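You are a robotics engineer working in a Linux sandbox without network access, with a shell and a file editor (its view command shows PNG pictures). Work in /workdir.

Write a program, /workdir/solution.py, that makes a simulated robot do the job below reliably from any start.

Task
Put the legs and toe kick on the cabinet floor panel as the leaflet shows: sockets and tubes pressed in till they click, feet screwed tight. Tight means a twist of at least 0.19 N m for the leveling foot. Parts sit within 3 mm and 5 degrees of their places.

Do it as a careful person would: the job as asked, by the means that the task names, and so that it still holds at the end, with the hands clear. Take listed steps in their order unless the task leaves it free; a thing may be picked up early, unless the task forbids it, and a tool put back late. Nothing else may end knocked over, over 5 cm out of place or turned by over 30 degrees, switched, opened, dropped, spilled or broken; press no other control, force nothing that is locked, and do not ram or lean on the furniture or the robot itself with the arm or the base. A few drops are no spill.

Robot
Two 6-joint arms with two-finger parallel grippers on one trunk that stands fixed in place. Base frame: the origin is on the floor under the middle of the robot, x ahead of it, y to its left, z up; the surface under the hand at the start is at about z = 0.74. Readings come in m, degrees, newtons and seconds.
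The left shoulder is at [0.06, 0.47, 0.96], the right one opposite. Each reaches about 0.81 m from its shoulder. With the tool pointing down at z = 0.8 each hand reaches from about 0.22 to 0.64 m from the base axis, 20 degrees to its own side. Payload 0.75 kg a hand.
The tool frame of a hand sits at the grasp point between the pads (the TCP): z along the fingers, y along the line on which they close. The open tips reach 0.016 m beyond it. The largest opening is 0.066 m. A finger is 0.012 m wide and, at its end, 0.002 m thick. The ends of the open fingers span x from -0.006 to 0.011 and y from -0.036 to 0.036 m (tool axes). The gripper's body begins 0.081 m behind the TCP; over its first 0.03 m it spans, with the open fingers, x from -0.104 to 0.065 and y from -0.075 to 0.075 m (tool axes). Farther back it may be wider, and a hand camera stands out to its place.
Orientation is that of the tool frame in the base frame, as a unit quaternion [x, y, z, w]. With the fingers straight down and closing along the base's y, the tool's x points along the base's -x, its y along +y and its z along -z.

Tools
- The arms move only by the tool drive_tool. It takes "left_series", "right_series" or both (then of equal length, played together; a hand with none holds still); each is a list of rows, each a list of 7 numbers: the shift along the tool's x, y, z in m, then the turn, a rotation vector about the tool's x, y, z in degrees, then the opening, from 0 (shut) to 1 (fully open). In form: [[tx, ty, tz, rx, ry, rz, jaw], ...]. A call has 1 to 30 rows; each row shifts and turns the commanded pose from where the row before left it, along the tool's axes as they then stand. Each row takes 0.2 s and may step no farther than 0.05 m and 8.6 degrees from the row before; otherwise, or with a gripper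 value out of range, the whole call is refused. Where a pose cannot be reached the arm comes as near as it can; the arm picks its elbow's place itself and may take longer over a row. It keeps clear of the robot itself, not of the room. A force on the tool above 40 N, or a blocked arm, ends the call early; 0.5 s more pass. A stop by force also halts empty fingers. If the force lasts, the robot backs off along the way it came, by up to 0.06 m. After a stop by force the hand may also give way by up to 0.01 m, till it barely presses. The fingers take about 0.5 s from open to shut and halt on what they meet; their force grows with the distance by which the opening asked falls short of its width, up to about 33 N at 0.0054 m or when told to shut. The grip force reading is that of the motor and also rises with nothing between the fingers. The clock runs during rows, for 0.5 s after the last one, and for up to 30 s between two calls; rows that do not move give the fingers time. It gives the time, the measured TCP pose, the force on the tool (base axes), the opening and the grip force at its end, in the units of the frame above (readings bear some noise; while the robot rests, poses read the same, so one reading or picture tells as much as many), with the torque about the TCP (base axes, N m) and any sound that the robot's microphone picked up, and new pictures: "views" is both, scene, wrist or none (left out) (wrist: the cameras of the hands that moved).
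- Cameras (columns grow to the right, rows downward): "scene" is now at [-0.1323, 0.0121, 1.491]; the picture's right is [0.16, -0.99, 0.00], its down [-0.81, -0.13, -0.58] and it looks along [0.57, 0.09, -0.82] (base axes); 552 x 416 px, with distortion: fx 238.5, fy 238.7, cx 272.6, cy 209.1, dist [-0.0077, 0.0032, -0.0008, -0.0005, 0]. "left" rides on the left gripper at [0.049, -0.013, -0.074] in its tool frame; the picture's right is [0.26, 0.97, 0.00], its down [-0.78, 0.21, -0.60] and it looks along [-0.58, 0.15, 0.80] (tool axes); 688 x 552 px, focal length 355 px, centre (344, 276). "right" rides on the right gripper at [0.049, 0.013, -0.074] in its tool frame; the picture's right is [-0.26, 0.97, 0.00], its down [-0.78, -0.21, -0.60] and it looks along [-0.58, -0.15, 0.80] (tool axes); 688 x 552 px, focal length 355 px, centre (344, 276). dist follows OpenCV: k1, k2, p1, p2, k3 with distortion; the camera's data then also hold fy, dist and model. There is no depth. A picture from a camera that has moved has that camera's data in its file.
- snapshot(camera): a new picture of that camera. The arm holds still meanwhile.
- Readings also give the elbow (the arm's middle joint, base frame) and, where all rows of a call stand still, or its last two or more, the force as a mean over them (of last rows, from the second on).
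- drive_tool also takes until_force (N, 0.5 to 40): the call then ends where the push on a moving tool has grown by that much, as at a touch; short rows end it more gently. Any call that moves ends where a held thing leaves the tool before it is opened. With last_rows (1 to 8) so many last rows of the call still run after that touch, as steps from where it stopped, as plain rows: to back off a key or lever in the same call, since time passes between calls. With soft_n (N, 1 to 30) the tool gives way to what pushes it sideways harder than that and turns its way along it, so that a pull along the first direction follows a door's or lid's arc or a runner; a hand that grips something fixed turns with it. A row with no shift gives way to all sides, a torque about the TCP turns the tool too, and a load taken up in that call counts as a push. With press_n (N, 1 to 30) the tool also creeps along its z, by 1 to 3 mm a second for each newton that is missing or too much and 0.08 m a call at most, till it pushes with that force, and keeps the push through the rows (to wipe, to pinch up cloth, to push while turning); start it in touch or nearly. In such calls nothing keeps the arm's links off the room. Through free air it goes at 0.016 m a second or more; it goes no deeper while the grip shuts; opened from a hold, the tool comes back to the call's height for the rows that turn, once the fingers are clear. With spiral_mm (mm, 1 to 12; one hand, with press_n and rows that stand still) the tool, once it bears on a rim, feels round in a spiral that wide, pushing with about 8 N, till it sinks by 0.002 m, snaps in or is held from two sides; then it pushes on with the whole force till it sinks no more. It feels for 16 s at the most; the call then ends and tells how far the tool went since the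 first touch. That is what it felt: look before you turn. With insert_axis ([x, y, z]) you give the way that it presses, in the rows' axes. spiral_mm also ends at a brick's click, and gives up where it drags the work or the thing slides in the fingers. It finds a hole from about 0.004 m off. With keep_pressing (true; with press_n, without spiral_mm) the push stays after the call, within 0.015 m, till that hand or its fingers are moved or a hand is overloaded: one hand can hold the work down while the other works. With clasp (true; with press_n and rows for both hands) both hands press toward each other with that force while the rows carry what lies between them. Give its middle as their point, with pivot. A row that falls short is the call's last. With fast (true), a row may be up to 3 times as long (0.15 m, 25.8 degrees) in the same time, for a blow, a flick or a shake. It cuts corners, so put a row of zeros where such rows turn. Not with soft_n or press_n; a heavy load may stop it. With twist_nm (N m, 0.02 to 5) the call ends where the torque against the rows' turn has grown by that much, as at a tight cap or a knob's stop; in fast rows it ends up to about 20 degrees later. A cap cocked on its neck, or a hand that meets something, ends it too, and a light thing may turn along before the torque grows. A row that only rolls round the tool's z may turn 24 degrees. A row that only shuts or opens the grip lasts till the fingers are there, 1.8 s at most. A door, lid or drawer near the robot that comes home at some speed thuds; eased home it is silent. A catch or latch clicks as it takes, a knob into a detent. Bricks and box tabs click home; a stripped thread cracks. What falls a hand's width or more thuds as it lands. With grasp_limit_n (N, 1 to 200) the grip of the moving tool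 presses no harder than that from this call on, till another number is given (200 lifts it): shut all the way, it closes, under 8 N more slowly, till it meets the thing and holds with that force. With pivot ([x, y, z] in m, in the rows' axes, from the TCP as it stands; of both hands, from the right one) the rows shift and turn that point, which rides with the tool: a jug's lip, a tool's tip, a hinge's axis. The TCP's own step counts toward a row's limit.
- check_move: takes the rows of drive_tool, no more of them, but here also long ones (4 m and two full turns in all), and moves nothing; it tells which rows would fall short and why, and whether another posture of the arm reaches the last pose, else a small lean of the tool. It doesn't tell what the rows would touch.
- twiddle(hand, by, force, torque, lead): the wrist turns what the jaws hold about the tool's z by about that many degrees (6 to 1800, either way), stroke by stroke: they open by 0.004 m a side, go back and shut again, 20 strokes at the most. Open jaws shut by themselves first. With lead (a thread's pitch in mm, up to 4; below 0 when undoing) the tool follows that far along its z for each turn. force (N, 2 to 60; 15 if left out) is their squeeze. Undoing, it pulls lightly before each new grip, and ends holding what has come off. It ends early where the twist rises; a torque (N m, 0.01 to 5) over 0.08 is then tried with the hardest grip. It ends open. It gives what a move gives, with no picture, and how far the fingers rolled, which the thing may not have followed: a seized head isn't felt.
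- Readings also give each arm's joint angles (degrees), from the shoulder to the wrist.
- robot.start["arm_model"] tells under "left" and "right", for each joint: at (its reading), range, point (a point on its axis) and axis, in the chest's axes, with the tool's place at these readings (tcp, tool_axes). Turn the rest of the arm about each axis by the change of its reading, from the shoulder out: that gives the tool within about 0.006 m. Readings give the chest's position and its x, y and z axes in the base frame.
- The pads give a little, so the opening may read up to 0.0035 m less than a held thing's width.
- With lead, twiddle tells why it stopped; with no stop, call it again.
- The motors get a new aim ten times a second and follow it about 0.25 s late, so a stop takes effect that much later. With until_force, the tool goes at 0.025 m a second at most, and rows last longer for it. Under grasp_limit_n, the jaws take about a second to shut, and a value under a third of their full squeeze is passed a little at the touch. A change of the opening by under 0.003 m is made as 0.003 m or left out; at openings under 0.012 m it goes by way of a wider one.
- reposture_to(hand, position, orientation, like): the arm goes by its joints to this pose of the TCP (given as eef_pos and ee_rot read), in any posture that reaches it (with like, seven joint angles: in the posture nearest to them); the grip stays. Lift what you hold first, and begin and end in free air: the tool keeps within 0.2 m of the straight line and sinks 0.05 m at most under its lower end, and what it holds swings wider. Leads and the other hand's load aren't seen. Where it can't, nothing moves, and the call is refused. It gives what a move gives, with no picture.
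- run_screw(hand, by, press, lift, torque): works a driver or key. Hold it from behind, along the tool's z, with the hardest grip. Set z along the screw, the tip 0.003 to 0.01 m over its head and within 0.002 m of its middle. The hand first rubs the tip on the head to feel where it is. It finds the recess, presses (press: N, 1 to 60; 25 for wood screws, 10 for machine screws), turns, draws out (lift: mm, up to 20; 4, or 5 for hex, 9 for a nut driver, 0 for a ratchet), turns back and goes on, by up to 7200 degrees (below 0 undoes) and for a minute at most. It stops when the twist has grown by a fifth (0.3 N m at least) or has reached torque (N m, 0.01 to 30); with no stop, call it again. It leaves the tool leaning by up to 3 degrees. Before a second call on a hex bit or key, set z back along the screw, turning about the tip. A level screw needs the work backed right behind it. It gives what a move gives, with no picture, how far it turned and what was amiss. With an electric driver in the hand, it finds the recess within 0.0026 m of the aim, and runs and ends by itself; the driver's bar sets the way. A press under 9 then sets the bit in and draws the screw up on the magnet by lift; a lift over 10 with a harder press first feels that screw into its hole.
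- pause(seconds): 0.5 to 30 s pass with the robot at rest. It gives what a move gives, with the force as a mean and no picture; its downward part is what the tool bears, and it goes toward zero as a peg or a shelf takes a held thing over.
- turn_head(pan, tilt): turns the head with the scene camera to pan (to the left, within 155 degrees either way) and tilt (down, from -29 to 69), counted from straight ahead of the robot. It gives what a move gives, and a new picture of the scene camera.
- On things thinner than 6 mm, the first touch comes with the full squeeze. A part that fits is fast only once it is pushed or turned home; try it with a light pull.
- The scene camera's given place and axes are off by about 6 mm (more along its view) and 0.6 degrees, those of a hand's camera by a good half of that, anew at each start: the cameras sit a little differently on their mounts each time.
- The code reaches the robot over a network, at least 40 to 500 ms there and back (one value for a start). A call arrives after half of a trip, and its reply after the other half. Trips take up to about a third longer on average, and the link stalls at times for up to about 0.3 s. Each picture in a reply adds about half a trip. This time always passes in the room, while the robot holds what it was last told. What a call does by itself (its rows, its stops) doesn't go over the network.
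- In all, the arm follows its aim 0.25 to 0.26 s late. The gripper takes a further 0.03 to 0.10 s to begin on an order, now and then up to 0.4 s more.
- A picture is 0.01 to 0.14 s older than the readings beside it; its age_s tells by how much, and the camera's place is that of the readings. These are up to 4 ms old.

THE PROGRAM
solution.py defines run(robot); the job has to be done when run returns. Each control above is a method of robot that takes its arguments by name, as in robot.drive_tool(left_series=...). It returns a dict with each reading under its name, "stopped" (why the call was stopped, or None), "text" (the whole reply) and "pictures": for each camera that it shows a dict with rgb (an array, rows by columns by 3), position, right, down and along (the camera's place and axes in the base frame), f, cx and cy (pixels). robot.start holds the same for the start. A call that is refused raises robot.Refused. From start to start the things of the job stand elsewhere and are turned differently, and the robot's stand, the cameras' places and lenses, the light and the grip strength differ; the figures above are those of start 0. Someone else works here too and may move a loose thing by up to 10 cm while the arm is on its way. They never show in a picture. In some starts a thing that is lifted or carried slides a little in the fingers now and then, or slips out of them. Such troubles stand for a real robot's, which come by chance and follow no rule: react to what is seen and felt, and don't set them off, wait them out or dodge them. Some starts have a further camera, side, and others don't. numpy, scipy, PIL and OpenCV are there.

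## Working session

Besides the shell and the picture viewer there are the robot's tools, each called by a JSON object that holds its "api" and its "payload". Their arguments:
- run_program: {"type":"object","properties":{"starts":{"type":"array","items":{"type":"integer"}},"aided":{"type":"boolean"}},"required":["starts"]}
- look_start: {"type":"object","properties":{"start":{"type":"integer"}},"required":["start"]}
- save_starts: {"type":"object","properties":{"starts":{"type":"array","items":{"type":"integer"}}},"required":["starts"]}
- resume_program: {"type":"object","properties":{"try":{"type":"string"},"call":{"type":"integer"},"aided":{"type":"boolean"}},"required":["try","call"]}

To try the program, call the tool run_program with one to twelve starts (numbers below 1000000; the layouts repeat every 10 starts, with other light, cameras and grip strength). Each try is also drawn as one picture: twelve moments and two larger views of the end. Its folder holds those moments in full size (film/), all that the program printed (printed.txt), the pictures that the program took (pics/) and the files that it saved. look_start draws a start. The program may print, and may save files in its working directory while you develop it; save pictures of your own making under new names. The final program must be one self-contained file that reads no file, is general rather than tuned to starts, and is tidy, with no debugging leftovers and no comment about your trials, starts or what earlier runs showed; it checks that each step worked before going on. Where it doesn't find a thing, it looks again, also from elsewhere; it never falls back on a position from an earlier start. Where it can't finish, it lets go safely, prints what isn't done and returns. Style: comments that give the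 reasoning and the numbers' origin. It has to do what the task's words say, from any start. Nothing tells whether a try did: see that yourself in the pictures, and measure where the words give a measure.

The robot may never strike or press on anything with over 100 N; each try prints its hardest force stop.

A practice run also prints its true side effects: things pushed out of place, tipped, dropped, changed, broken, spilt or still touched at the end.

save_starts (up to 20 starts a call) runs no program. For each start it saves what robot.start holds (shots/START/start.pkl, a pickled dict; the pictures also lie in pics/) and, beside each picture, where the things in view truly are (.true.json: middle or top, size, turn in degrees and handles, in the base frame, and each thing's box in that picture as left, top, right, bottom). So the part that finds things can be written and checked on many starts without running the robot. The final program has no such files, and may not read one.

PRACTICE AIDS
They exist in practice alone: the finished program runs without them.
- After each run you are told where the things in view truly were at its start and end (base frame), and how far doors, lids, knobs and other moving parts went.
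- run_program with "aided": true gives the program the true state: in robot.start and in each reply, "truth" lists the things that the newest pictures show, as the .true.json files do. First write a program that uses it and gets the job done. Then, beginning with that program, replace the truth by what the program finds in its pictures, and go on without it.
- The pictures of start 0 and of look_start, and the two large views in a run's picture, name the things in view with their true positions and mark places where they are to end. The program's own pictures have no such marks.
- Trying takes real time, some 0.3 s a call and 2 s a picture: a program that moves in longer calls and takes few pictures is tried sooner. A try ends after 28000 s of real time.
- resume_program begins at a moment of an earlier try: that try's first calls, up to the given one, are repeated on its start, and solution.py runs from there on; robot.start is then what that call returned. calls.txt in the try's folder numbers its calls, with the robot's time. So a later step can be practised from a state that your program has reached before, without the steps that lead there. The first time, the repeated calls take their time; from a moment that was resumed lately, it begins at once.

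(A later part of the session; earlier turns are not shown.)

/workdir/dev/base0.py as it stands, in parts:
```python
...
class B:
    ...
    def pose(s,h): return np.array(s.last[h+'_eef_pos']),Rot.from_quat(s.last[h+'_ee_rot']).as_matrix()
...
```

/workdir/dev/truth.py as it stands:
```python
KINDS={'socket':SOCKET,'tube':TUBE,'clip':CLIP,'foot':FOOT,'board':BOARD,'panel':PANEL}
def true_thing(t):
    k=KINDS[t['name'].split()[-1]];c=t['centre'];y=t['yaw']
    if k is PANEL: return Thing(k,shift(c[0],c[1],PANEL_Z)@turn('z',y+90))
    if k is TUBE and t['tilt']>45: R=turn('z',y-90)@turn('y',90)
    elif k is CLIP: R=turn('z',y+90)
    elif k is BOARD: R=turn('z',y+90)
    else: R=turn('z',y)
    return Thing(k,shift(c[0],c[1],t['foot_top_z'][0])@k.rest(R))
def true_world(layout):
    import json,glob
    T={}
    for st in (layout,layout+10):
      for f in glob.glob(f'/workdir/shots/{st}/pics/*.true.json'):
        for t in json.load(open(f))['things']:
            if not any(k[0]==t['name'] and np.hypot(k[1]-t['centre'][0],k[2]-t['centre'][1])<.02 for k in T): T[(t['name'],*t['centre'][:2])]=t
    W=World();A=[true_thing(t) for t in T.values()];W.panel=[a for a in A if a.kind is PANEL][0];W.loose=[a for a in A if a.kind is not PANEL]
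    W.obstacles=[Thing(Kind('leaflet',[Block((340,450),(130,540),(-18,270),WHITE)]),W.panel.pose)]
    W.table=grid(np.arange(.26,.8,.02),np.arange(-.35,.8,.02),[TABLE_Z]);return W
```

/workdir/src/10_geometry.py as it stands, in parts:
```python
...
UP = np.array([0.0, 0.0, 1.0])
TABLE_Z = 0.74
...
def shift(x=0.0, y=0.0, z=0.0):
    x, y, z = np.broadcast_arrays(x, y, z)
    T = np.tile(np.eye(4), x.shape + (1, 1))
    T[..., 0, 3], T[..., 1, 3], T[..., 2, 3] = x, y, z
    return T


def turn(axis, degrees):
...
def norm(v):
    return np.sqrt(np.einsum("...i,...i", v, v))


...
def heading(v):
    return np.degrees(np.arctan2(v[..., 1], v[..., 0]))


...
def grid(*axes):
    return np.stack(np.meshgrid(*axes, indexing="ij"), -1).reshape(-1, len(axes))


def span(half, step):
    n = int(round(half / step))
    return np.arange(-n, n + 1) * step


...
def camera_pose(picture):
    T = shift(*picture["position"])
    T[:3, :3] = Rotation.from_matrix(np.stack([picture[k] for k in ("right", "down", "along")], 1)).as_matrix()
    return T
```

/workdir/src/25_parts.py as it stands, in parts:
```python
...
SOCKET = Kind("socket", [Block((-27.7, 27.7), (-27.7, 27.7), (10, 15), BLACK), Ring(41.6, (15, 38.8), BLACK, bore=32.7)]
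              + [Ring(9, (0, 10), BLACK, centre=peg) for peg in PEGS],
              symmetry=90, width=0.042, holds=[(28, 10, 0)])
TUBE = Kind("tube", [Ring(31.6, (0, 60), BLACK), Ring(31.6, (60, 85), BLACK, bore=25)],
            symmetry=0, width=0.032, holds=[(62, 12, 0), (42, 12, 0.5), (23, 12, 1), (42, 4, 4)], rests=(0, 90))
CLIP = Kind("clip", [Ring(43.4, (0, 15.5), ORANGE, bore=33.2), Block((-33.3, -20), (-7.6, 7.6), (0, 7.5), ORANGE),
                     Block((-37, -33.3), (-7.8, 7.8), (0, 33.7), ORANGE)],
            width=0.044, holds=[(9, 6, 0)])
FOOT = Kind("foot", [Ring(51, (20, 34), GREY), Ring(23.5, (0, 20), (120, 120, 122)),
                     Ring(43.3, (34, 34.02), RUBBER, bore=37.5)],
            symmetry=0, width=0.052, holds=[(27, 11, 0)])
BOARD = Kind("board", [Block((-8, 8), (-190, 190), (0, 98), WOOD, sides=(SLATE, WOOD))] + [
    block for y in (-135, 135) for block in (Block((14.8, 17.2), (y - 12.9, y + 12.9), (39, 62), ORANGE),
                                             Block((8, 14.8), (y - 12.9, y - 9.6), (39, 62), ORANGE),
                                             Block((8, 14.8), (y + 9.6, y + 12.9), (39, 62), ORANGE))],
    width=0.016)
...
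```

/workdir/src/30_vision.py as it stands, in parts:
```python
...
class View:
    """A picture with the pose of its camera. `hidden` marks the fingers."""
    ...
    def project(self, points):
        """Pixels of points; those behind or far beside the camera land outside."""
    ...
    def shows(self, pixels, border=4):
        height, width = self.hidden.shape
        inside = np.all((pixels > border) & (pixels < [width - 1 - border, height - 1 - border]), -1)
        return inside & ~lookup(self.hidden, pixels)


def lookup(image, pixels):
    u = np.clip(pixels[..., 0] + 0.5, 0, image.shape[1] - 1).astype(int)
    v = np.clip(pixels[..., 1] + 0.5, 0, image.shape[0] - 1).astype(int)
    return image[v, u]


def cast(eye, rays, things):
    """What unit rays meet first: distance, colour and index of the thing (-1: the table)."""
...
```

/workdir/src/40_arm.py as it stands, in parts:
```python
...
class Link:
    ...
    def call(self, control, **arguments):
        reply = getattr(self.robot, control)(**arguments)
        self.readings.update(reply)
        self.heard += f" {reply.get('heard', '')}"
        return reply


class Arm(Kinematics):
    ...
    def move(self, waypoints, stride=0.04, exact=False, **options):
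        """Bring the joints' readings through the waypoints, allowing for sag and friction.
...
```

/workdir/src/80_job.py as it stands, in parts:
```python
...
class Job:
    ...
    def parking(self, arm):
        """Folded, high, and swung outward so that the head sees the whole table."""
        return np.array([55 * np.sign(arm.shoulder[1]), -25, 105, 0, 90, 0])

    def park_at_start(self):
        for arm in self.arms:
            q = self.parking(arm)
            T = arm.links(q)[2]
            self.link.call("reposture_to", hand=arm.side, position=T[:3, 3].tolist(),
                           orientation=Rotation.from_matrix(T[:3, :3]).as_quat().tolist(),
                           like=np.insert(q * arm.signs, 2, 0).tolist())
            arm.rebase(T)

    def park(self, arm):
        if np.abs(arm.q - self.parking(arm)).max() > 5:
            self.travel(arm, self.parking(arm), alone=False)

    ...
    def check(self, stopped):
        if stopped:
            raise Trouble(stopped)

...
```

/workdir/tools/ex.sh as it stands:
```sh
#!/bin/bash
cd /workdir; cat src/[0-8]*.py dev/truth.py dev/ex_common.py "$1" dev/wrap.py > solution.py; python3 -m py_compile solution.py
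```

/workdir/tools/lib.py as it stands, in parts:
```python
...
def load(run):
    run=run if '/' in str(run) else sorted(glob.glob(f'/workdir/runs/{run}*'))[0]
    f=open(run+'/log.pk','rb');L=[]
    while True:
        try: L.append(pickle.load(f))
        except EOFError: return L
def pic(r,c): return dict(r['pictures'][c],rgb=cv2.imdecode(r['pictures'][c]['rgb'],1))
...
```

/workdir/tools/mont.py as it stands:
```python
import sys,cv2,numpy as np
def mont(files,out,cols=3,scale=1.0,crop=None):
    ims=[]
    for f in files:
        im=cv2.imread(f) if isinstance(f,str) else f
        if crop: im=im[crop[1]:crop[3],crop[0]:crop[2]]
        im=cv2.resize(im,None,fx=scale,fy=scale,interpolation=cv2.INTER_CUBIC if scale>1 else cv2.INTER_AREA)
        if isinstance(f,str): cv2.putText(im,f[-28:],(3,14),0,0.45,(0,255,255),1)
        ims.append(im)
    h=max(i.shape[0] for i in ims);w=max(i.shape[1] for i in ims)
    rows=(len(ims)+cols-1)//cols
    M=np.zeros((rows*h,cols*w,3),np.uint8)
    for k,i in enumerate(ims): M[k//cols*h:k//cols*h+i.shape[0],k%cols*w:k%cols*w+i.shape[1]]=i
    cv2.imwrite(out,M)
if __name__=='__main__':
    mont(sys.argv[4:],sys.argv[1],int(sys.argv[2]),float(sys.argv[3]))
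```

View /workdir/start0/pics/000_scene.png

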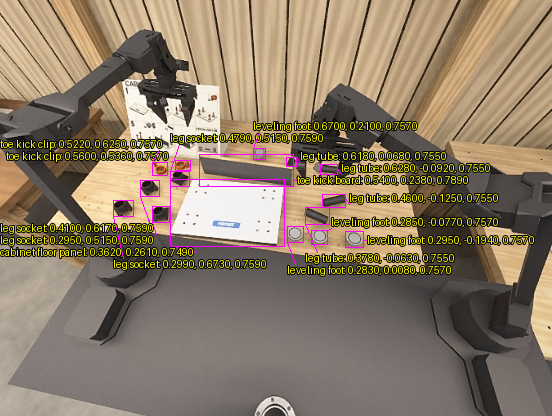

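```bash
cd /workdir && cat > tools/s1.py <<'E'
exec(open('tools/lib.py').read());exec(open('dev/truth.py').read())
for s in range(20):
    S=pickle.load(open(f'shots/{s}/start.pkl','rb'))
    print(s,np.round(S['left_eef_pos'],2),np.round(S['right_eef_pos'],2),np.round(S['left_joint angles']),np.round(S['right_joint angles']),S['head pan, tilt'],np.round(S['chest position'],3),list(S['pictures']))
for l in range(10):
    W=true_world(l);print(l,W.panel.pose[:2,3],heading(W.panel.pose[:3,0]).round(),[sum(t.kind is k for t in W.loose) for k in (SOCKET,TUBE,CLIP,FOOT,BOARD)],np.min([t.middle for t in W.loose],0)[:2],np.max([t.middle for t in W.loose],0)[:2])
E
python3 tools/s1.py; cat tools/lay.py | head -40
```

```text
0 [0.44 0.4  1.07] [ 0.29 -0.04  1.06] [11.  6.  0. 80.  0. 95. 11.] [ 62.  29.   0.  48.   0. 104.  62.] [9.2, 54.8] [ 0.   -0.    0.96] ['scene', 'right', 'left']
1 [0.33 0.13 1.01] [ 0.32 -0.14  1.03] [52. 16.  0. 78.  0. 88. 51.] [51. 14.  0. 78.  0. 90. 51.] [10.6, 48.0] [-0.   -0.    0.96] ['scene', 'right', 'left']
2 [0.32 0.14 1.  ] [ 0.37 -0.19  0.99] [51. 14.  0. 83.  0. 85. 51.] [42. 12.  0. 87.  0. 82. 42.] [3.6, 54.1] [0.   0.   0.96] ['scene', 'right', 'left']
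3 [0.27 0.11 1.07] [ 0.33 -0.13  1.03] [60. 12.  0. 71.  0. 97. 60.] [52. 16.  0. 74.  0. 92. 51.] [7.7, 52.2] [ 0.   -0.    0.96] ['scene', 'right', 'left']
4 [0.27 0.09 1.07] [ 0.38 -0.18  1.  ] [60. 16.  0. 67.  0. 98. 60.] [42. 14.  0. 82.  0. 85. 42.] [9.3, 45.5] [-0.   -0.    0.96] ['scene', 'right', 'left']
5 [0.35 0.07 1.03] [ 0.35 -0.22  1.03] [54. 29.  0. 54.  0. 98. 54.] [40.  6.  0. 89.  0. 87. 40.] [7.0, 48.5] [0.   0.   0.96] ['scene', 'right', 'left']
6 [0.33 0.14 1.03] [ 0.41 -0.26  0.97] [51. 13.  0. 77.  0. 90. 51.] [31. 12.  0. 90.  0. 79. 31.] [17.4, 46.2] [-0.   -0.    0.96] ['scene', 'right', 'left']
7 [0.32 0.15 1.01] [ 0.32 -0.15  1.05] [51. 12.  0. 84.  0. 86. 51.] [51. 10.  0. 78.  0. 93. 50.] [16.5, 51.0] [ 0.   -0.    0.96] ['scene', 'right', 'left']
8 [0.28 0.08 1.07] [ 0.36 -0.21  1.02] [ 61.  20.   0.  60.   0. 101.  61.] [41.  8.  0. 88.  0. 85. 40.] [4.3, 59.9] [0.   0.   0.96] ['scene', 'right', 'left']
9 [0.33 0.25 1.07] [ 0.29 -0.03  1.03] [38. -2.  0. 90.  0. 92. 38.] [63. 29.  0. 53.  0. 99. 62.] [25.8, 47.5] [-0.   -0.    0.96] ['scene', 'right', 'left']
10 [0.37 0.25 1.05] [ 0.28 -0.05  1.08] [36.  5.  0. 85.  0. 91. 36.] [ 62.  26.   0.  49.   0. 106.  61.] [9.6, 45.5] [0.   0.   0.96] ['scene', 'right', 'left']
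11 [0.43 0.22 0.98] [ 0.33 -0.14  1.03] [34. 18.  0. 80.  0. 83. 34.] [51. 14.  0. 77.  0. 91. 51.] [15.1, 57.5] [-0.   -0.    0.96] ['scene', 'right', 'left']
12 [0.34 0.1  1.01] [ 0.38 -0.23  0.99] [53. 23.  0. 69.  0. 90. 53.] [37. 11.  0. 90.  0. 80. 37.] [5.9, 42.3] [ 0.   -0.    0.96] ['scene', 'right', 'left']
13 [0.39 0.22 1.02] [ 0.32 -0.15  1.  ] [37. 12.  0. 81.  0. 88. 37.] [51. 12.  0. 85.  0. 84. 51.] [20.0, 55.5] [-0.    0.    0.96] ['scene', 'right', 'left']
14 [0.37 0.18 0.99] [ 0.33 -0.14  1.  ] [42. 14.  0. 84.  0. 83. 42.] [52. 14.  0. 82.  0. 85. 51.] [3.0, 52.4] [-0.    0.    0.96] ['scene', 'right', 'left']
15 [0.35 0.05 1.  ] [ 0.42 -0.3   1.01] [56. 34.  0. 51.  0. 97. 55.] [26.  9.  0. 89.  0. 84. 26.] [5.9, 45.6] [ 0.   -0.    0.96] ['scene', 'right', 'left']
16 [0.32 0.15 1.03] [ 0.35 -0.22  1.02] [51. 11.  0. 82.  0. 88. 51.] [40.  6.  0. 91.  0. 84. 40.] [5.3, 42.7] [-0.    0.    0.96] ['scene', 'right', 'left']
17 [0.28 0.08 1.07] [ 0.38 -0.17  0.99] [ 61.  18.   0.  63.   0. 100.  60.] [43. 16.  0. 82.  0. 82. 42.] [10.9, 55.9] [-0.   -0.    0.96] ['scene', 'right', 'left']
18 [0.28 0.06 1.06] [ 0.43 -0.26  0.99] [ 61.  23.   0.  58.   0. 100.  61.] [30. 15.  0. 83.  0. 84. 30.] [8.3, 54.1] [ 0.   -0.    0.96] ['scene', 'right', 'left']
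19 [0.43 0.33 0.99] [0.29 0.   0.95] [20.  8.  0. 92.  0. 80. 20.] [64. 37.  0. 56.  0. 88. 64.] [18.6, 52.1] [0.   0.   0.96] ['scene', 'right', 'left']
0 [0.362 0.261] 3.0 [4, 4, 2, 4, 1] [ 0.283 -0.194] [0.67  0.673]
1 [0.425 0.2  ] 0.0 [4, 4, 2, 4, 1] [ 0.296 -0.279] [0.642 0.688]
2 [0.416 0.133] -2.0 [4, 4, 2, 4, 1] [ 0.299 -0.349] [0.675 0.601]
3 [0.406 0.228] -1.0 [4, 4, 2, 4, 1] [ 0.293 -0.285] [0.636 0.652]
4 [0.419 0.224] -1.0 [4, 4, 2, 4, 1] [ 0.294 -0.293] [0.673 0.686]
5 [0.425 0.1  ] 0.0 [4, 4, 2, 4, 1] [ 0.328 -0.374] [0.679 0.608]
6 [0.421 0.151] 0.0 [4, 4, 2, 4, 1] [ 0.314 -0.3  ] [0.651 0.639]
7 [0.425 0.2  ] 0.0 [4, 4, 2, 4, 1] [ 0.329 -0.291] [0.691 0.656]
8 [0.356 0.166] -2.0 [4, 4, 2, 4, 1] [ 0.254 -0.34 ] [0.664 0.572]
9 [0.357 0.36 ] 1.0 [4, 4, 2, 4, 1] [ 0.256 -0.136] [0.669 0.8  ]
import json,glob,cv2,numpy as np,sys
sys.path.insert(0,'tools');from mont import mont
ims=[]
for s in range(10):
    T={}
    for st in (s,s+10):
      for f in glob.glob(f'shots/{st}/pics/*.true.json'):
        for t in json.load(open(f))['things']:
            if not any(k[0]==t['name'] and np.hypot(k[1]-t['centre'][0],k[2]-t['centre'][1])<.02 for k in T): T[(t['name'],*t['centre'][:2])]=t
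    S=380;im=np.full((330,620,3),255,np.uint8);px=lambda x,y:(int(380-y*S),int(350-x*S))
    for y in(.47,-.47):
        cv2.circle(im,px(.06,y),int(.585*S),(0,180,0),1);cv2.circle(im,px(.06,y),int(.74*S),(200,200,200),1);cv2.circle(im,px(.06,y),4,0,-1)
    d=[]
    for t in T.values():
        c=np.array(t['centre'][:2]);a=np.radians(t['yaw']);R=np.array([[np.cos(a),-np.sin(a)],[np.sin(a),np.cos(a)]]);sx,sy=t['size'][:2]
        if 'tube' in t['name']: sx,sy=.032,.085
        col={'clip':(0,120,255),'sock':(0,0,0),'tube':(200,0,0),'foot':(130,130,130),'boar':(0,0,200),'pane':(0,150,150)}.get(t['name'].split()[-1][:4],(200,0,200))
        cv2.polylines(im,[np.array([px(*(c+R@[i*sx/2,j*sy/2])) for i,j in((1,1),(1,-1),(-1,-1),(-1,1))])],True,col,1,cv2.LINE_AA)
        if 'tube' in t['name']: cv2.circle(im,px(*(c+R@[0,.035])),3,col,-1)
        if 'panel' in t['name']:
            for lx,ly in((-66,-135),(-66,135),(82,-135),(82,135)):
                p=c+R@[-ly/1000,lx/1000];cv2.circle(im,px(*p),6,col,1);d.append((round(np.hypot(*(p-[.06,.47])),3),round(np.hypot(*(p-[.06,-.47])),3)))
    print(s,len(T),[tuple(map(float,x)) for x in d])
    cv2.putText(im,str(s),(5,25),0,.8,0,2);ims.append(im)
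mont(ims,'v/a.png',3,1)
```

```bash
cd /workdir && python3 - <<'E'
import re
s=open('src/80_job.py').read()
a=s.index('    def park_at_start(self):');b=s.index('    def park(self, arm):')
s=s[:a]+'''    def park_at_start(self):
        """Nothing is known yet, so each hand rises and draws back before it swings."""
        for arm in self.arms:
            q = self.parking(arm)
            self.check(arm.move([[arm.q[0], *q[1:]], q]))

'''+s[b:]
open('src/80_job.py','w').write(s)
E
cat > dev/ex11.py <<'E'
def run(robot):
    J=Job(robot);J.park_at_start();J.link.call('turn_head',pan=15,tilt=48)
E
tools/ex.sh dev/ex11.py
```

```text
(no output)
```

{"api": "run_program", "payload": {"starts": [0,1,2,3,4,5,6,7,8,9], "aided": true}}

```text
start 0: the program ran to its end; ended at 10 s after 3 calls; force stops 0; side effects: none; picture: runs/015_start0/film.png
truly, at the start (base frame, m): cabinet floor panel middle [0.362, 0.261, 0.749], turned -87.0 degrees; toe kick clip middle [0.56, 0.536, 0.757], turned 7.0 degrees; toe kick clip middle [0.522, 0.625, 0.757], turned 150.0 degrees; toe kick board middle [0.54, 0.238, 0.789], turned -92.0 degrees; leg socket middle [0.41, 0.617, 0.759], turned 141.0 degrees; leg tube middle [0.46, -0.125, 0.755], turned 24.0 degrees; leveling foot middle [0.285, -0.077, 0.757], turned -24.0 degrees; leg socket middle [0.479, 0.515, 0.759], turned -111.0 degrees; leg tube middle [0.378, -0.063, 0.755], turned 160.0 degrees; leveling foot middle [0.295, -0.194, 0.757], turned -67.0 degrees; leg socket middle [0.295, 0.515, 0.759], turned -70.0 degrees; leg tube middle [0.618, 0.068, 0.755], turned -102.0 degrees; leveling foot middle [0.67, 0.21, 0.757], turned 82.0 degrees; leg socket middle [0.299, 0.673, 0.759],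 turned -129.0 degrees; leg tube middle [0.628, -0.092, 0.755], turned 179.0 degrees; leveling foot middle [0.283, 0.008, 0.757], turned -122.0 degrees
truly, at the end (base frame, m): cabinet floor panel middle [0.362, 0.261, 0.749], turned -87.0 degrees; toe kick clip middle [0.56, 0.536, 0.757], turned 7.0 degrees; toe kick clip middle [0.522, 0.625, 0.757], turned 150.0 degrees; toe kick board middle [0.54, 0.238, 0.789], turned -92.0 degrees; leg socket middle [0.41, 0.617, 0.759], turned 141.0 degrees; leg tube middle [0.46, -0.125, 0.755], turned 24.0 degrees; leveling foot middle [0.285, -0.077, 0.757], turned -24.0 degrees; leg socket middle [0.479, 0.515, 0.759], turned -111.0 degrees; leg tube middle [0.378, -0.063, 0.755], turned 160.0 degrees; leveling foot middle [0.295, -0.194, 0.757], turned -67.0 degrees; leg socket middle [0.295, 0.515, 0.759], turned -70.0 degrees; leg tube middle [0.618, 0.068, 0.755], turned -102.0 degrees; leveling foot middle [0.67, 0.21, 0.757], turned 82.0 degrees; leg socket middle [0.299, 0.673, 0.759], turned -129.0 degrees; leg tube middle [0.628, -0.092, 0.755], turned 179.0 degrees; leveling foot middle [0.283, 0.008, 0.757], turned -122.0 degrees

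start 1: the program ran to its end; ended at 11 s after 3 calls; force stops 0; side effects: none; picture: runs/015_start1/film.png
truly, at the start (base frame, m): cabinet floor panel middle [0.425, 0.2, 0.749], turned -90.0 degrees; toe kick clip middle [0.309, 0.465, 0.757], turned -108.0 degrees; toe kick clip middle [0.41, 0.454, 0.757], turned -57.0 degrees; toe kick board middle [0.642, 0.173, 0.789], turned -100.0 degrees; leg socket middle [0.445, 0.597, 0.759], turned 78.0 degrees; leg tube middle [0.324, -0.242, 0.755], turned -22.0 degrees; leveling foot middle [0.537, -0.167, 0.757], turned -157.0 degrees; leg socket middle [0.296, 0.552, 0.759], turned -86.0 degrees; leg tube middle [0.335, -0.078, 0.755], turned 76.0 degrees; leveling foot middle [0.407, -0.239, 0.757], turned 152.0 degrees; leg socket middle [0.56, 0.485, 0.759], turned 61.0 degrees; leg tube middle [0.425, -0.141, 0.755], turned -96.0 degrees; leveling foot middle [0.533, -0.077, 0.757], turned 31.0 degrees; leg socket middle [0.325, 0.688, 0.759], turned 153.0 degrees; leg tube middle [0.57, -0.279, 0.755], turned -113.0 degrees; leveling foot middle [0.639, -0.138, 0.757], turned -89.0 degrees
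truly, at the end (base frame, m): cabinet floor panel middle [0.425, 0.2, 0.749], turned -90.0 degrees; toe kick clip middle [0.309, 0.465, 0.757], turned -108.0 degrees; toe kick clip middle [0.41, 0.454, 0.757], turned -57.0 degrees; toe kick board middle [0.642, 0.173, 0.789], turned -100.0 degrees; leg socket middle [0.445, 0.597, 0.759], turned 78.0 degrees; leg tube middle [0.324, -0.242, 0.755], turned -22.0 degrees; leveling foot middle [0.537, -0.167, 0.757], turned -157.0 degrees; leg socket middle [0.296, 0.552, 0.759], turned -86.0 degrees; leg tube middle [0.335, -0.078, 0.755], turned 76.0 degrees; leveling foot middle [0.407, -0.239, 0.757], turned 152.0 degrees; leg socket middle [0.56, 0.485, 0.759], turned 61.0 degrees; leg tube middle [0.425, -0.141, 0.755], turned -96.0 degrees; leveling foot middle [0.533, -0.077, 0.757], turned 31.0 degrees; leg socket middle [0.325, 0.688, 0.759], turned 153.0 degrees; leg tube middle [0.57, -0.279, 0.755], turned -113.0 degrees; leveling foot middle [0.639, -0.138, 0.757], turned -89.0 degrees

start 2: the program ran to its end; ended at 11 s after 3 calls; force stops 0; side effects: none; picture: runs/015_start2/film.png
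truly, at the start (base frame, m): cabinet floor panel middle [0.416, 0.133, 0.749], turned -92.0 degrees; toe kick clip middle [0.385, 0.479, 0.757], turned -2.0 degrees; toe kick clip middle [0.434, 0.601, 0.757], turned -79.0 degrees; toe kick board middle [0.613, 0.223, 0.789], turned -84.0 degrees; leg socket middle [0.322, 0.388, 0.759], turned -13.0 degrees; leg tube middle [0.675, -0.247, 0.755], turned -21.0 degrees; leveling foot middle [0.412, -0.125, 0.757], turned -76.0 degrees; leg socket middle [0.299, 0.483, 0.759], turned 61.0 degrees; leg tube middle [0.599, -0.349, 0.755], turned -107.0 degrees; leveling foot middle [0.634, -0.142, 0.757], turned 113.0 degrees; leg socket middle [0.477, 0.469, 0.759], turned 83.0 degrees; leg tube middle [0.636, -0.047, 0.755], turned -104.0 degrees; leveling foot middle [0.545, -0.162, 0.757], turned -128.0 degrees; leg socket middle [0.561, 0.485, 0.759], turned 168.0 degrees; leg tube middle [0.467, -0.268, 0.755], turned 58.0 degrees; leveling foot middle [0.311, -0.202, 0.757], turned -27.0 degrees
truly, at the end (base frame, m): cabinet floor panel middle [0.416, 0.133, 0.749], turned -92.0 degrees; toe kick clip middle [0.385, 0.479, 0.757], turned -2.0 degrees; toe kick clip middle [0.434, 0.601, 0.757], turned -79.0 degrees; toe kick board middle [0.613, 0.223, 0.789], turned -84.0 degrees; leg socket middle [0.322, 0.388, 0.759], turned -13.0 degrees; leg tube middle [0.675, -0.247, 0.755], turned -21.0 degrees; leveling foot middle [0.412, -0.125, 0.757], turned -76.0 degrees; leg socket middle [0.299, 0.483, 0.759], turned 61.0 degrees; leg tube middle [0.599, -0.349, 0.755], turned -107.0 degrees; leveling foot middle [0.634, -0.142, 0.757], turned 113.0 degrees; leg socket middle [0.477, 0.469, 0.759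], turned 83.0 degrees; leg tube middle [0.636, -0.047, 0.755], turned -104.0 degrees; leveling foot middle [0.545, -0.162, 0.757], turned -128.0 degrees; leg socket middle [0.561, 0.485, 0.759], turned 168.0 degrees; leg tube middle [0.467, -0.268, 0.755], turned 58.0 degrees; leveling foot middle [0.311, -0.202, 0.757], turned -27.0 degrees

start 3: the program ran to its end; ended at 12 s after 3 calls; force stops 0; side effects: none; picture: runs/015_start3/film.png
truly, at the start (base frame, m): cabinet floor panel middle [0.406, 0.228, 0.749], turned -91.0 degrees; toe kick clip middle [0.587, 0.629, 0.757], turned -155.0 degrees; toe kick clip middle [0.587, 0.463, 0.757], turned -3.0 degrees; toe kick board middle [0.636, 0.148, 0.789], turned -98.0 degrees; leg socket middle [0.333, 0.523, 0.759], turned -90.0 degrees; leg tube middle [0.387, -0.009, 0.755], turned 85.0 degrees; leveling foot middle [0.534, -0.025, 0.757], turned 161.0 degrees; leg socket middle [0.293, 0.652, 0.759], turned -78.0 degrees; leg tube middle [0.312, -0.285, 0.755], turned 59.0 degrees; leveling foot middle [0.352, -0.11, 0.757], turned -99.0 degrees; leg socket middle [0.429, 0.504, 0.759], turned -153.0 degrees; leg tube middle [0.466, -0.126, 0.755], turned -178.0 degrees; leveling foot middle [0.623, -0.119, 0.757], turned -153.0 degrees; leg socket middle [0.42, 0.593, 0.759], turned -107.0 degrees; leg tube middle [0.445, -0.251, 0.755], turned 69.0 degrees; leveling foot middle [0.614, -0.238, 0.757], turned 110.0 degrees
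truly, at the end (base frame, m): cabinet floor panel middle [0.406, 0.228, 0.749], turned -91.0 degrees; toe kick clip middle [0.587, 0.629, 0.757], turned -155.0 degrees; toe kick clip middle [0.587, 0.463, 0.757], turned -3.0 degrees; toe kick board middle [0.636, 0.148, 0.789], turned -98.0 degrees; leg socket middle [0.333, 0.523, 0.759], turned -90.0 degrees; leg tube middle [0.387, -0.009, 0.755], turned 85.0 degrees; leveling foot middle [0.534, -0.025, 0.757], turned 161.0 degrees; leg socket middle [0.293, 0.652, 0.759], turned -78.0 degrees; leg tube middle [0.312, -0.285, 0.755], turned 59.0 degrees; leveling foot middle [0.352, -0.11, 0.757], turned -99.0 degrees; leg socket middle [0.429, 0.504, 0.759], turned -153.0 degrees; leg tube middle [0.466, -0.126, 0.755], turned -178.0 degrees; leveling foot middle [0.623, -0.119, 0.757], turned -153.0 degrees; leg socket middle [0.42, 0.593, 0.759], turned -107.0 degrees; leg tube middle [0.445, -0.251, 0.755], turned 69.0 degrees; leveling foot middle [0.614, -0.238, 0.757], turned 110.0 degrees

start 4: the program ran to its end; ended at 12 s after 3 calls; force stops 0; side effects: none; picture: runs/015_start4/film.png
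truly, at the start (base frame, m): cabinet floor panel middle [0.419, 0.224, 0.749], turned -91.0 degrees; toe kick clip middle [0.584, 0.487, 0.757], turned 70.0 degrees; toe kick clip middle [0.476, 0.654, 0.757], turned -71.0 degrees; toe kick board middle [0.659, 0.174, 0.789], turned 88.0 degrees; leg socket middle [0.294, 0.499, 0.759], turned 173.0 degrees; leg tube middle [0.317, -0.077, 0.755], turned 1.0 degrees; leveling foot middle [0.438, -0.028, 0.757], turned 90.0 degrees; leg socket middle [0.385, 0.468, 0.759], turned 170.0 degrees; leg tube middle [0.567, -0.157, 0.755], turned 52.0 degrees; leveling foot middle [0.375, -0.191, 0.757], turned -173.0 degrees; leg socket middle [0.492, 0.5, 0.759], turned 173.0 degrees; leg tube middle [0.398, -0.106, 0.755], turned 71.0 degrees; leveling foot middle [0.574, -0.244, 0.757], turned -3.0 degrees; leg socket middle [0.367, 0.686, 0.759], turned 164.0 degrees; leg tube middle [0.391, -0.293, 0.755], turned -84.0 degrees; leveling foot middle [0.673, -0.181, 0.757], turned 78.0 degrees
truly, at the end (base frame, m): cabinet floor panel middle [0.419, 0.224, 0.749], turned -91.0 degrees; toe kick clip middle [0.584, 0.487, 0.757], turned 70.0 degrees; toe kick clip middle [0.476, 0.654, 0.757], turned -71.0 degrees; toe kick board middle [0.659, 0.174, 0.789], turned 88.0 degrees; leg socket middle [0.294, 0.499, 0.759], turned 173.0 degrees; leg tube middle [0.317, -0.077, 0.755], turned 1.0 degrees; leveling foot middle [0.438, -0.028, 0.757], turned 90.0 degrees; leg socket middle [0.385, 0.468, 0.759], turned 170.0 degrees; leg tube middle [0.567, -0.157, 0.755], turned 52.0 degrees; leveling foot middle [0.375, -0.191, 0.757], turned -173.0 degrees; leg socket middle [0.492, 0.5, 0.759], turned 173.0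 degrees; leg tube middle [0.398, -0.106, 0.755], turned 71.0 degrees; leveling foot middle [0.574, -0.244, 0.757], turned -3.0 degrees; leg socket middle [0.367, 0.686, 0.759], turned 164.0 degrees; leg tube middle [0.391, -0.293, 0.755], turned -84.0 degrees; leveling foot middle [0.673, -0.181, 0.757], turned 78.0 degrees

start 5: the program ran to its end; ended at 11 s after 3 calls; force stops 0; side effects: none; picture: runs/015_start5/film.png
truly, at the start (base frame, m): cabinet floor panel middle [0.425, 0.1, 0.749], turned -90.0 degrees; toe kick clip middle [0.679, 0.096, 0.757], turned 115.0 degrees; toe kick clip middle [0.505, 0.495, 0.757], turned -78.0 degrees; toe kick board middle [0.601, 0.1, 0.789], turned -90.0 degrees; leg socket middle [0.405, 0.459, 0.759], turned -68.0 degrees; leg tube middle [0.462, -0.247, 0.755], turned -152.0 degrees; leveling foot middle [0.554, -0.2, 0.757], turned -149.0 degrees; leg socket middle [0.328, 0.37, 0.759], turned -160.0 degrees; leg tube middle [0.351, -0.124, 0.755], turned 80.0 degrees; leveling foot middle [0.656, -0.146, 0.757], turned -42.0 degrees; leg socket middle [0.392, 0.608, 0.759], turned 96.0 degrees; leg tube middle [0.355, -0.179, 0.755], turned -111.0 degrees; leveling foot middle [0.331, -0.25, 0.757], turned -71.0 degrees; leg socket middle [0.538, 0.415, 0.759], turned 1.0 degrees; leg tube middle [0.351, -0.337, 0.755], turned 103.0 degrees; leveling foot middle [0.513, -0.374, 0.757], turned 39.0 degrees
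truly, at the end (base frame, m): cabinet floor panel middle [0.425, 0.1, 0.749], turned -90.0 degrees; toe kick clip middle [0.679, 0.096, 0.757], turned 115.0 degrees; toe kick clip middle [0.505, 0.495, 0.757], turned -78.0 degrees; toe kick board middle [0.601, 0.1, 0.789], turned -90.0 degrees; leg socket middle [0.405, 0.459, 0.759], turned -68.0 degrees; leg tube middle [0.462, -0.247, 0.755], turned -152.0 degrees; leveling foot middle [0.554, -0.2, 0.757], turned -149.0 degrees; leg socket middle [0.328, 0.37, 0.759], turned -160.0 degrees; leg tube middle [0.351, -0.124, 0.755], turned 80.0 degrees; leveling foot middle [0.656, -0.146, 0.757], turned -42.0 degrees; leg socket middle [0.392, 0.608, 0.759], turned 96.0 degrees; leg tube middle [0.355, -0.179, 0.755], turned -111.0 degrees; leveling foot middle [0.331, -0.25, 0.757], turned -71.0 degrees; leg socket middle [0.538, 0.415, 0.759], turned 1.0 degrees; leg tube middle [0.351, -0.337, 0.755], turned 103.0 degrees; leveling foot middle [0.513, -0.374, 0.757], turned 39.0 degrees

start 6: the program ran to its end; ended at 10 s after 3 calls; force stops 0; side effects: none; picture: runs/015_start6/film.png
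truly, at the start (base frame, m): cabinet floor panel middle [0.421, 0.151, 0.749], turned -90.0 degrees; toe kick clip middle [0.557, 0.438, 0.757], turned -74.0 degrees; toe kick clip middle [0.505, 0.579, 0.757], turned 149.0 degrees; toe kick board middle [0.651, 0.098, 0.789], turned 105.0 degrees; leg socket middle [0.333, 0.639, 0.759], turned -50.0 degrees; leg tube middle [0.53, -0.3, 0.755], turned -68.0 degrees; leveling foot middle [0.519, -0.093, 0.757], turned 87.0 degrees; leg socket middle [0.314, 0.436, 0.759], turned -130.0 degrees; leg tube middle [0.38, -0.198, 0.755], turned 87.0 degrees; leveling foot middle [0.405, -0.103, 0.757], turned 130.0 degrees; leg socket middle [0.443, 0.417, 0.759], turned -61.0 degrees; leg tube middle [0.333, -0.282, 0.755], turned 124.0 degrees; leveling foot middle [0.579, -0.177, 0.757], turned 161.0 degrees; leg socket middle [0.413, 0.535, 0.759], turned -50.0 degrees; leg tube middle [0.409, -0.282, 0.755], turned -41.0 degrees; leveling foot middle [0.48, -0.218, 0.757], turned -121.0 degrees
truly, at the end (base frame, m): cabinet floor panel middle [0.421, 0.151, 0.749], turned -90.0 degrees; toe kick clip middle [0.557, 0.438, 0.757], turned -74.0 degrees; toe kick clip middle [0.505, 0.579, 0.757], turned 149.0 degrees; toe kick board middle [0.651, 0.098, 0.789], turned 105.0 degrees; leg socket middle [0.333, 0.639, 0.759], turned -50.0 degrees; leg tube middle [0.53, -0.3, 0.755], turned -68.0 degrees; leveling foot middle [0.519, -0.093, 0.757], turned 87.0 degrees; leg socket middle [0.314, 0.436, 0.759], turned -130.0 degrees; leg tube middle [0.38, -0.198, 0.755], turned 87.0 degrees; leveling foot middle [0.405, -0.103, 0.757], turned 130.0 degrees; leg socket middle [0.443, 0.417, 0.759], turned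 -61.0 degrees; leg tube middle [0.333, -0.282, 0.755], turned 124.0 degrees; leveling foot middle [0.579, -0.177, 0.757], turned 161.0 degrees; leg socket middle [0.413, 0.535, 0.759], turned -50.0 degrees; leg tube middle [0.409, -0.282, 0.755], turned -41.0 degrees; leveling foot middle [0.48, -0.218, 0.757], turned -121.0 degrees

start 7: the program ran to its end; ended at 11 s after 3 calls; force stops 0; side effects: none; picture: runs/015_start7/film.png
truly, at the start (base frame, m): cabinet floor panel middle [0.425, 0.2, 0.749], turned -90.0 degrees; toe kick clip middle [0.61, 0.52, 0.757], turned 58.0 degrees; toe kick clip middle [0.516, 0.547, 0.757], turned 170.0 degrees; toe kick board middle [0.691, 0.175, 0.789], turned -88.0 degrees; leg socket middle [0.329, 0.517, 0.759], turned -111.0 degrees; leg tube middle [0.389, -0.041, 0.755], turned 137.0 degrees; leveling foot middle [0.5, -0.036, 0.757], turned 89.0 degrees; leg socket middle [0.419, 0.536, 0.759], turned 160.0 degrees; leg tube middle [0.521, -0.127, 0.755], turned 158.0 degrees; leveling foot middle [0.366, -0.238, 0.757], turned -143.0 degrees; leg socket middle [0.658, 0.601, 0.759], turned 92.0 degrees; leg tube middle [0.62, 0.054, 0.755], turned -120.0 degrees; leveling foot middle [0.493, -0.291, 0.757], turned -84.0 degrees; leg socket middle [0.455, 0.656, 0.759], turned 33.0 degrees; leg tube middle [0.334, -0.148, 0.755], turned 131.0 degrees; leveling foot middle [0.669, -0.175, 0.757], turned 119.0 degrees
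truly, at the end (base frame, m): cabinet floor panel middle [0.425, 0.2, 0.749], turned -90.0 degrees; toe kick clip middle [0.61, 0.52, 0.757], turned 58.0 degrees; toe kick clip middle [0.516, 0.547, 0.757], turned 170.0 degrees; toe kick board middle [0.691, 0.175, 0.789], turned -88.0 degrees; leg socket middle [0.329, 0.517, 0.759], turned -111.0 degrees; leg tube middle [0.389, -0.041, 0.755], turned 137.0 degrees; leveling foot middle [0.5, -0.036, 0.757], turned 89.0 degrees; leg socket middle [0.419, 0.536, 0.759], turned 160.0 degrees; leg tube middle [0.521, -0.127, 0.755], turned 158.0 degrees; leveling foot middle [0.366, -0.238, 0.757], turned -143.0 degrees; leg socket middle [0.658, 0.601, 0.759], turned 92.0 degrees; leg tube middle [0.62, 0.054, 0.755], turned -120.0 degrees; leveling foot middle [0.493, -0.291, 0.757], turned -84.0 degrees; leg socket middle [0.455, 0.656, 0.759], turned 33.0 degrees; leg tube middle [0.334, -0.148, 0.755], turned 131.0 degrees; leveling foot middle [0.669, -0.175, 0.757], turned 119.0 degrees

start 8: the program ran to its end; ended at 11 s after 3 calls; force stops 0; side effects: none; picture: runs/015_start8/film.png
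truly, at the start (base frame, m): cabinet floor panel middle [0.356, 0.166, 0.749], turned -92.0 degrees; toe kick clip middle [0.515, 0.488, 0.757], turned 120.0 degrees; toe kick clip middle [0.254, 0.49, 0.757], turned 86.0 degrees; toe kick board middle [0.54, 0.154, 0.789], turned -89.0 degrees; leg socket middle [0.312, 0.412, 0.759], turned -110.0 degrees; leg tube middle [0.576, -0.173, 0.755], turned -143.0 degrees; leveling foot middle [0.459, -0.167, 0.757], turned -66.0 degrees; leg socket middle [0.359, 0.526, 0.759], turned 109.0 degrees; leg tube middle [0.449, -0.072, 0.755], turned -107.0 degrees; leveling foot middle [0.285, -0.135, 0.757], turned 11.0 degrees; leg socket middle [0.406, 0.412, 0.759], turned 111.0 degrees; leg tube middle [0.664, 0.066, 0.755], turned 133.0 degrees; leveling foot middle [0.3, -0.298, 0.757], turned -117.0 degrees; leg socket middle [0.487, 0.572, 0.759], turned 107.0 degrees; leg tube middle [0.515, -0.268, 0.755], turned 96.0 degrees; leveling foot middle [0.51, -0.34, 0.757], turned 158.0 degrees
truly, at the end (base frame, m): cabinet floor panel middle [0.356, 0.166, 0.749], turned -92.0 degrees; toe kick clip middle [0.515, 0.488, 0.757], turned 120.0 degrees; toe kick clip middle [0.254, 0.49, 0.757], turned 86.0 degrees; toe kick board middle [0.54, 0.154, 0.789], turned -89.0 degrees; leg socket middle [0.312, 0.412, 0.759], turned -110.0 degrees; leg tube middle [0.576, -0.173, 0.755], turned -143.0 degrees; leveling foot middle [0.459, -0.167, 0.757], turned -66.0 degrees; leg socket middle [0.359, 0.526, 0.759], turned 109.0 degrees; leg tube middle [0.449, -0.072, 0.755], turned -107.0 degrees; leveling foot middle [0.285, -0.135, 0.757], turned 11.0 degrees; leg socket middle [0.406, 0.412, 0.759], turned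 111.0 degrees; leg tube middle [0.664, 0.066, 0.755], turned 133.0 degrees; leveling foot middle [0.3, -0.298, 0.757], turned -117.0 degrees; leg socket middle [0.487, 0.572, 0.759], turned 107.0 degrees; leg tube middle [0.515, -0.268, 0.755], turned 96.0 degrees; leveling foot middle [0.51, -0.34, 0.757], turned 158.0 degrees

start 9: the program ran to its end; ended at 11 s after 3 calls; force stops 0; side effects: none; picture: runs/015_start9/film.png
truly, at the start (base frame, m): cabinet floor panel middle [0.357, 0.36, 0.749], turned -89.0 degrees; toe kick clip middle [0.568, 0.667, 0.757], turned 0.0 degrees; toe kick clip middle [0.373, 0.682, 0.757], turned -22.0 degrees; toe kick board middle [0.53, 0.251, 0.789], turned -90.0 degrees; leg socket middle [0.468, 0.698, 0.759], turned -83.0 degrees; leg tube middle [0.324, 0.039, 0.755], turned 46.0 degrees; leveling foot middle [0.445, -0.067, 0.757], turned 15.0 degrees; leg socket middle [0.256, 0.727, 0.759], turned -57.0 degrees; leg tube middle [0.669, 0.045, 0.755], turned 80.0 degrees; leveling foot middle [0.627, 0.126, 0.757], turned 165.0 degrees; leg socket middle [0.433, 0.8, 0.759], turned 70.0 degrees; leg tube middle [0.576, -0.033, 0.755], turned -91.0 degrees; leveling foot middle [0.643, 0.329, 0.757], turned -57.0 degrees; leg socket middle [0.482, 0.615, 0.759], turned 85.0 degrees; leg tube middle [0.43, 0.107, 0.755], turned -101.0 degrees; leveling foot middle [0.56, -0.136, 0.757], turned 1.0 degrees
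truly, at the end (base frame, m): cabinet floor panel middle [0.357, 0.36, 0.749], turned -89.0 degrees; toe kick clip middle [0.568, 0.667, 0.757], turned 0.0 degrees; toe kick clip middle [0.373, 0.682, 0.757], turned -22.0 degrees; toe kick board middle [0.53, 0.251, 0.789], turned -90.0 degrees; leg socket middle [0.468, 0.698, 0.759], turned -83.0 degrees; leg tube middle [0.324, 0.039, 0.755], turned 46.0 degrees; leveling foot middle [0.445, -0.067, 0.757], turned 15.0 degrees; leg socket middle [0.256, 0.727, 0.759], turned -57.0 degrees; leg tube middle [0.669, 0.045, 0.755], turned 80.0 degrees; leveling foot middle [0.627, 0.126, 0.757], turned 165.0 degrees; leg socket middle [0.433, 0.8, 0.759], turned 70.0 degrees; leg tube middle [0.576, -0.033, 0.755], turned -91.0 degrees; leveling foot middle [0.643, 0.329, 0.757], turned -57.0 degrees; leg socket middle [0.482, 0.615, 0.759], turned 85.0 degrees; leg tube middle [0.43, 0.107, 0.755], turned -101.0 degrees; leveling foot middle [0.56, -0.136, 0.757], turned 1.0 degrees
```

```bash
cd /workdir && cat tools/mont.py; cat > tools/s2.py <<'E'
exec(open('tools/lib.py').read())
ims=[]
for s in range(9):
    L=load(f'015_start{s}');p=pic(L[-1][2],'scene');ims.append(cv2.resize(p['rgb'][40:300,60:500,::-1],None,fx=1.3,fy=1.3,interpolation=cv2.INTER_CUBIC))
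mont(ims,'v/a.png',3,1)
E
python3 tools/s2.py
```

```text
import sys,cv2,numpy as np
def mont(files,out,cols=3,scale=1.0,crop=None):
    ims=[]
    for f in files:
        im=cv2.imread(f) if isinstance(f,str) else f
        if crop: im=im[crop[1]:crop[3],crop[0]:crop[2]]
        im=cv2.resize(im,None,fx=scale,fy=scale,interpolation=cv2.INTER_CUBIC if scale>1 else cv2.INTER_AREA)
        if isinstance(f,str): cv2.putText(im,f[-28:],(3,14),0,0.45,(0,255,255),1)
        ims.append(im)
    h=max(i.shape[0] for i in ims);w=max(i.shape[1] for i in ims)
    rows=(len(ims)+cols-1)//cols
    M=np.zeros((rows*h,cols*w,3),np.uint8)
    for k,i in enumerate(ims): M[k//cols*h:k//cols*h+i.shape[0],k%cols*w:k%cols*w+i.shape[1]]=i
    cv2.imwrite(out,M)
if __name__=='__main__':
    mont(sys.argv[4:],sys.argv[1],int(sys.argv[2]),float(sys.argv[3]))
```

View /workdir/v/a.png

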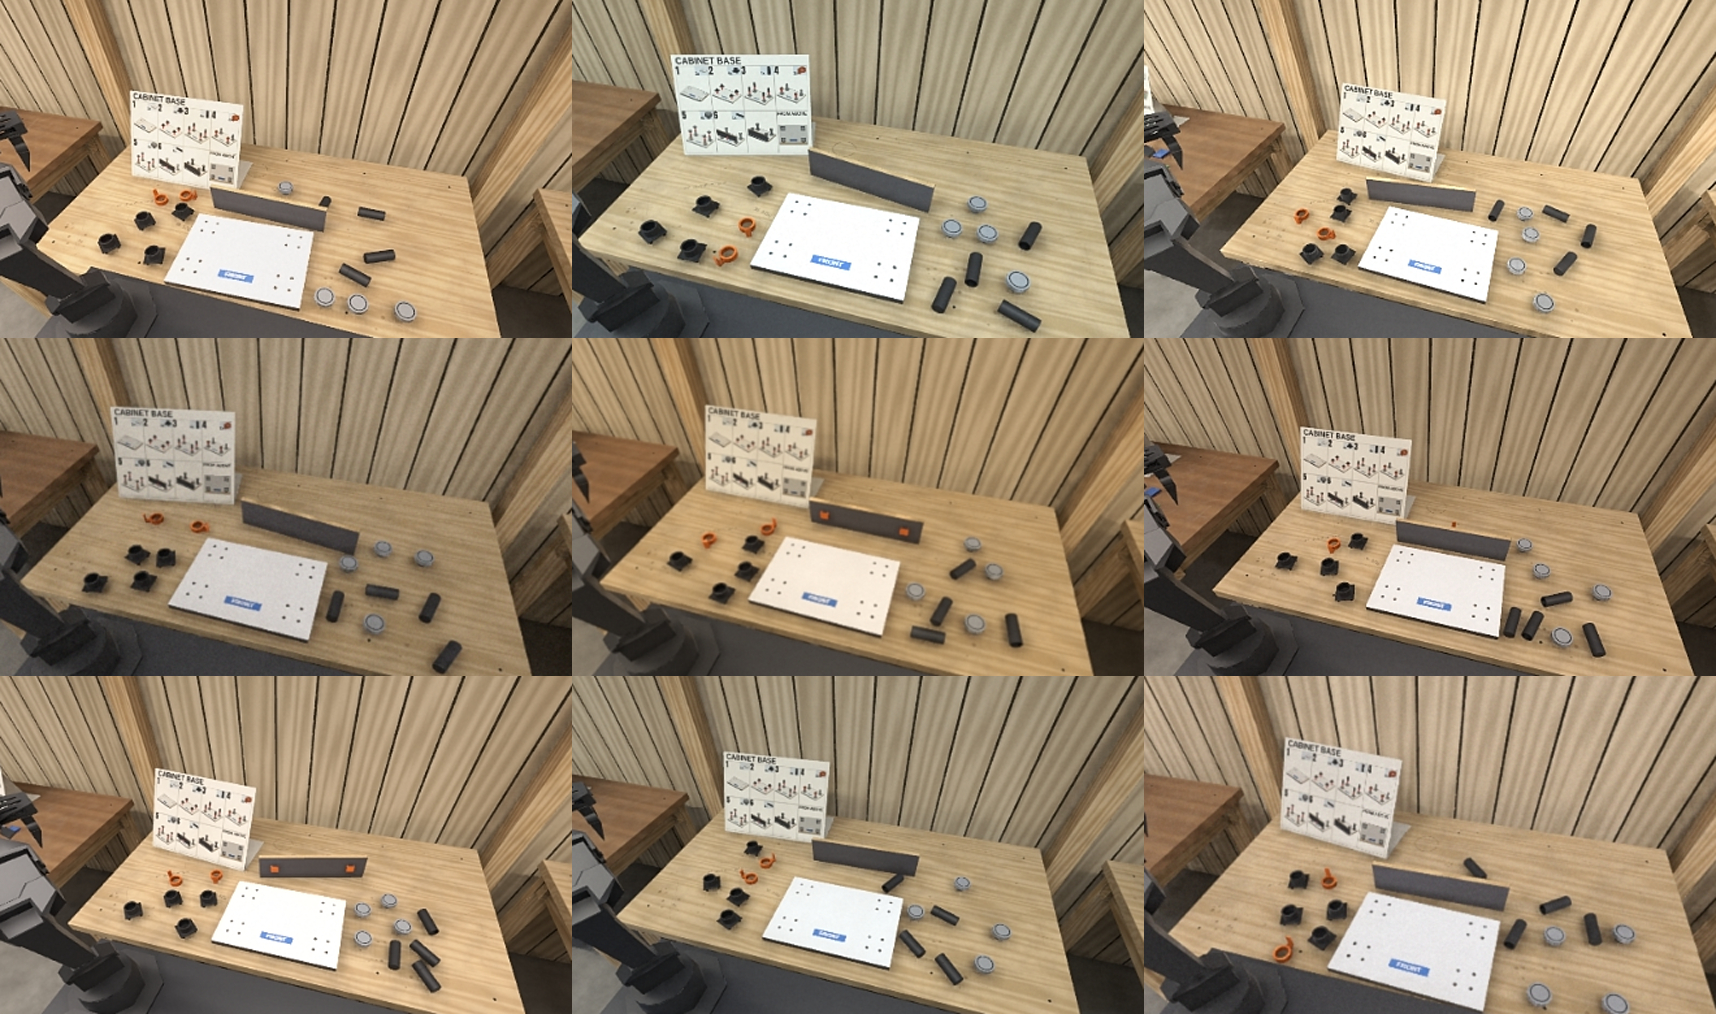

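```bash
cd /workdir && cat > src/60_find.py <<'E'


# ---------------------------------------------------------------------------
# Finding things: colour tells where to look, edges tell what is there
# ---------------------------------------------------------------------------

CELL = 0.004
# The table seen from above, and the part of it that a hand can get to.
MAP = grid(np.arange(0.1, 1.3, CELL), np.arange(-0.9, 1.4, CELL), [TABLE_Z]).reshape(300, -1, 3)
IN_REACH = np.hypot(MAP[..., 0] - 0.06, np.abs(MAP[..., 1]) - 0.47) < 0.8


def from_above(view, mask, height):
    """The cells of the map over which, at this height, the picture's mask is set."""
    pixels = view.project(MAP + height * UP)
    return lookup(mask, pixels) & view.shows(pixels)


def tints(view, table):
    """Masks of the pixels that are not wood, that are white, and that are blue.

    Colours are taken relative to the table's, which cancels the light and the camera's cast."""
    pixels = view.project(MAP[table])
    red, green, blue = (view.rgb / np.median(lookup(view.rgb, pixels[view.shows(pixels, -np.inf)]), 0)).transpose(2, 0, 1)
    # Grey has about 1.6 times the blue of this wood for its red, orange 0.6 times the green.
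    grey, orange = blue > 1.22 * red, green < 0.8 * red
    return grey | orange, grey & (blue > 1.3), blue > 2.2 * red


def patches(mask, least):
    """The points of each connected patch of more than `least` square metres, largest first."""
    labels, _ = ndimage.label(mask)
    areas = np.bincount(labels[mask], minlength=1) * CELL ** 2
    return [MAP[labels == label] for label in np.argsort(-areas) if areas[label] > least]


def rectangle(points):
    """The least rectangle round points: a frame with y along its length, and its width and length."""
    centre, size, yaw = cv2.minAreaRect(points[:, :2].astype(np.float32))
    return shift(*centre, TABLE_Z) @ turn("z", yaw + 90 * (size[0] > size[1])), np.sort(size)


def disc(radius):
    return norm(grid(*[span(radius, CELL)] * 2)).reshape(2 * int(round(radius / CELL)) + 1, -1) <= radius
E
cat > tools/s3.py <<'E'
exec(open('tools/lib.py').read())
ims=[]
for s in range(10):
    L=load(f'015_start{s}');p=pic(L[-1][2],'scene');v=View(p,camera_pose(p))
    tab=IN_REACH&(MAP[...,0]>.25)&(np.abs(MAP[...,1])<.6)
    f,w,b=tints(v,tab)
    im=lookup(v.rgb,v.project(MAP+.018*UP))[...,::-1].astype(np.uint8)//2
    im[from_above(v,f,.018)]=(0,120,0);im[from_above(v,w,.018)]=255;im[from_above(v,b,.018)]=(255,0,0)
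    wall=np.all([from_above(v,f&~w,h) for h in np.linspace(.012,.086,6)],0);im[wall]=(0,0,255);im[~IN_REACH]//=2
    ims.append(im[::-1,::-1].copy())
mont(ims,'v/a.png',3,1)
E
python3 tools/s3.py
```

```text
(no output)
```

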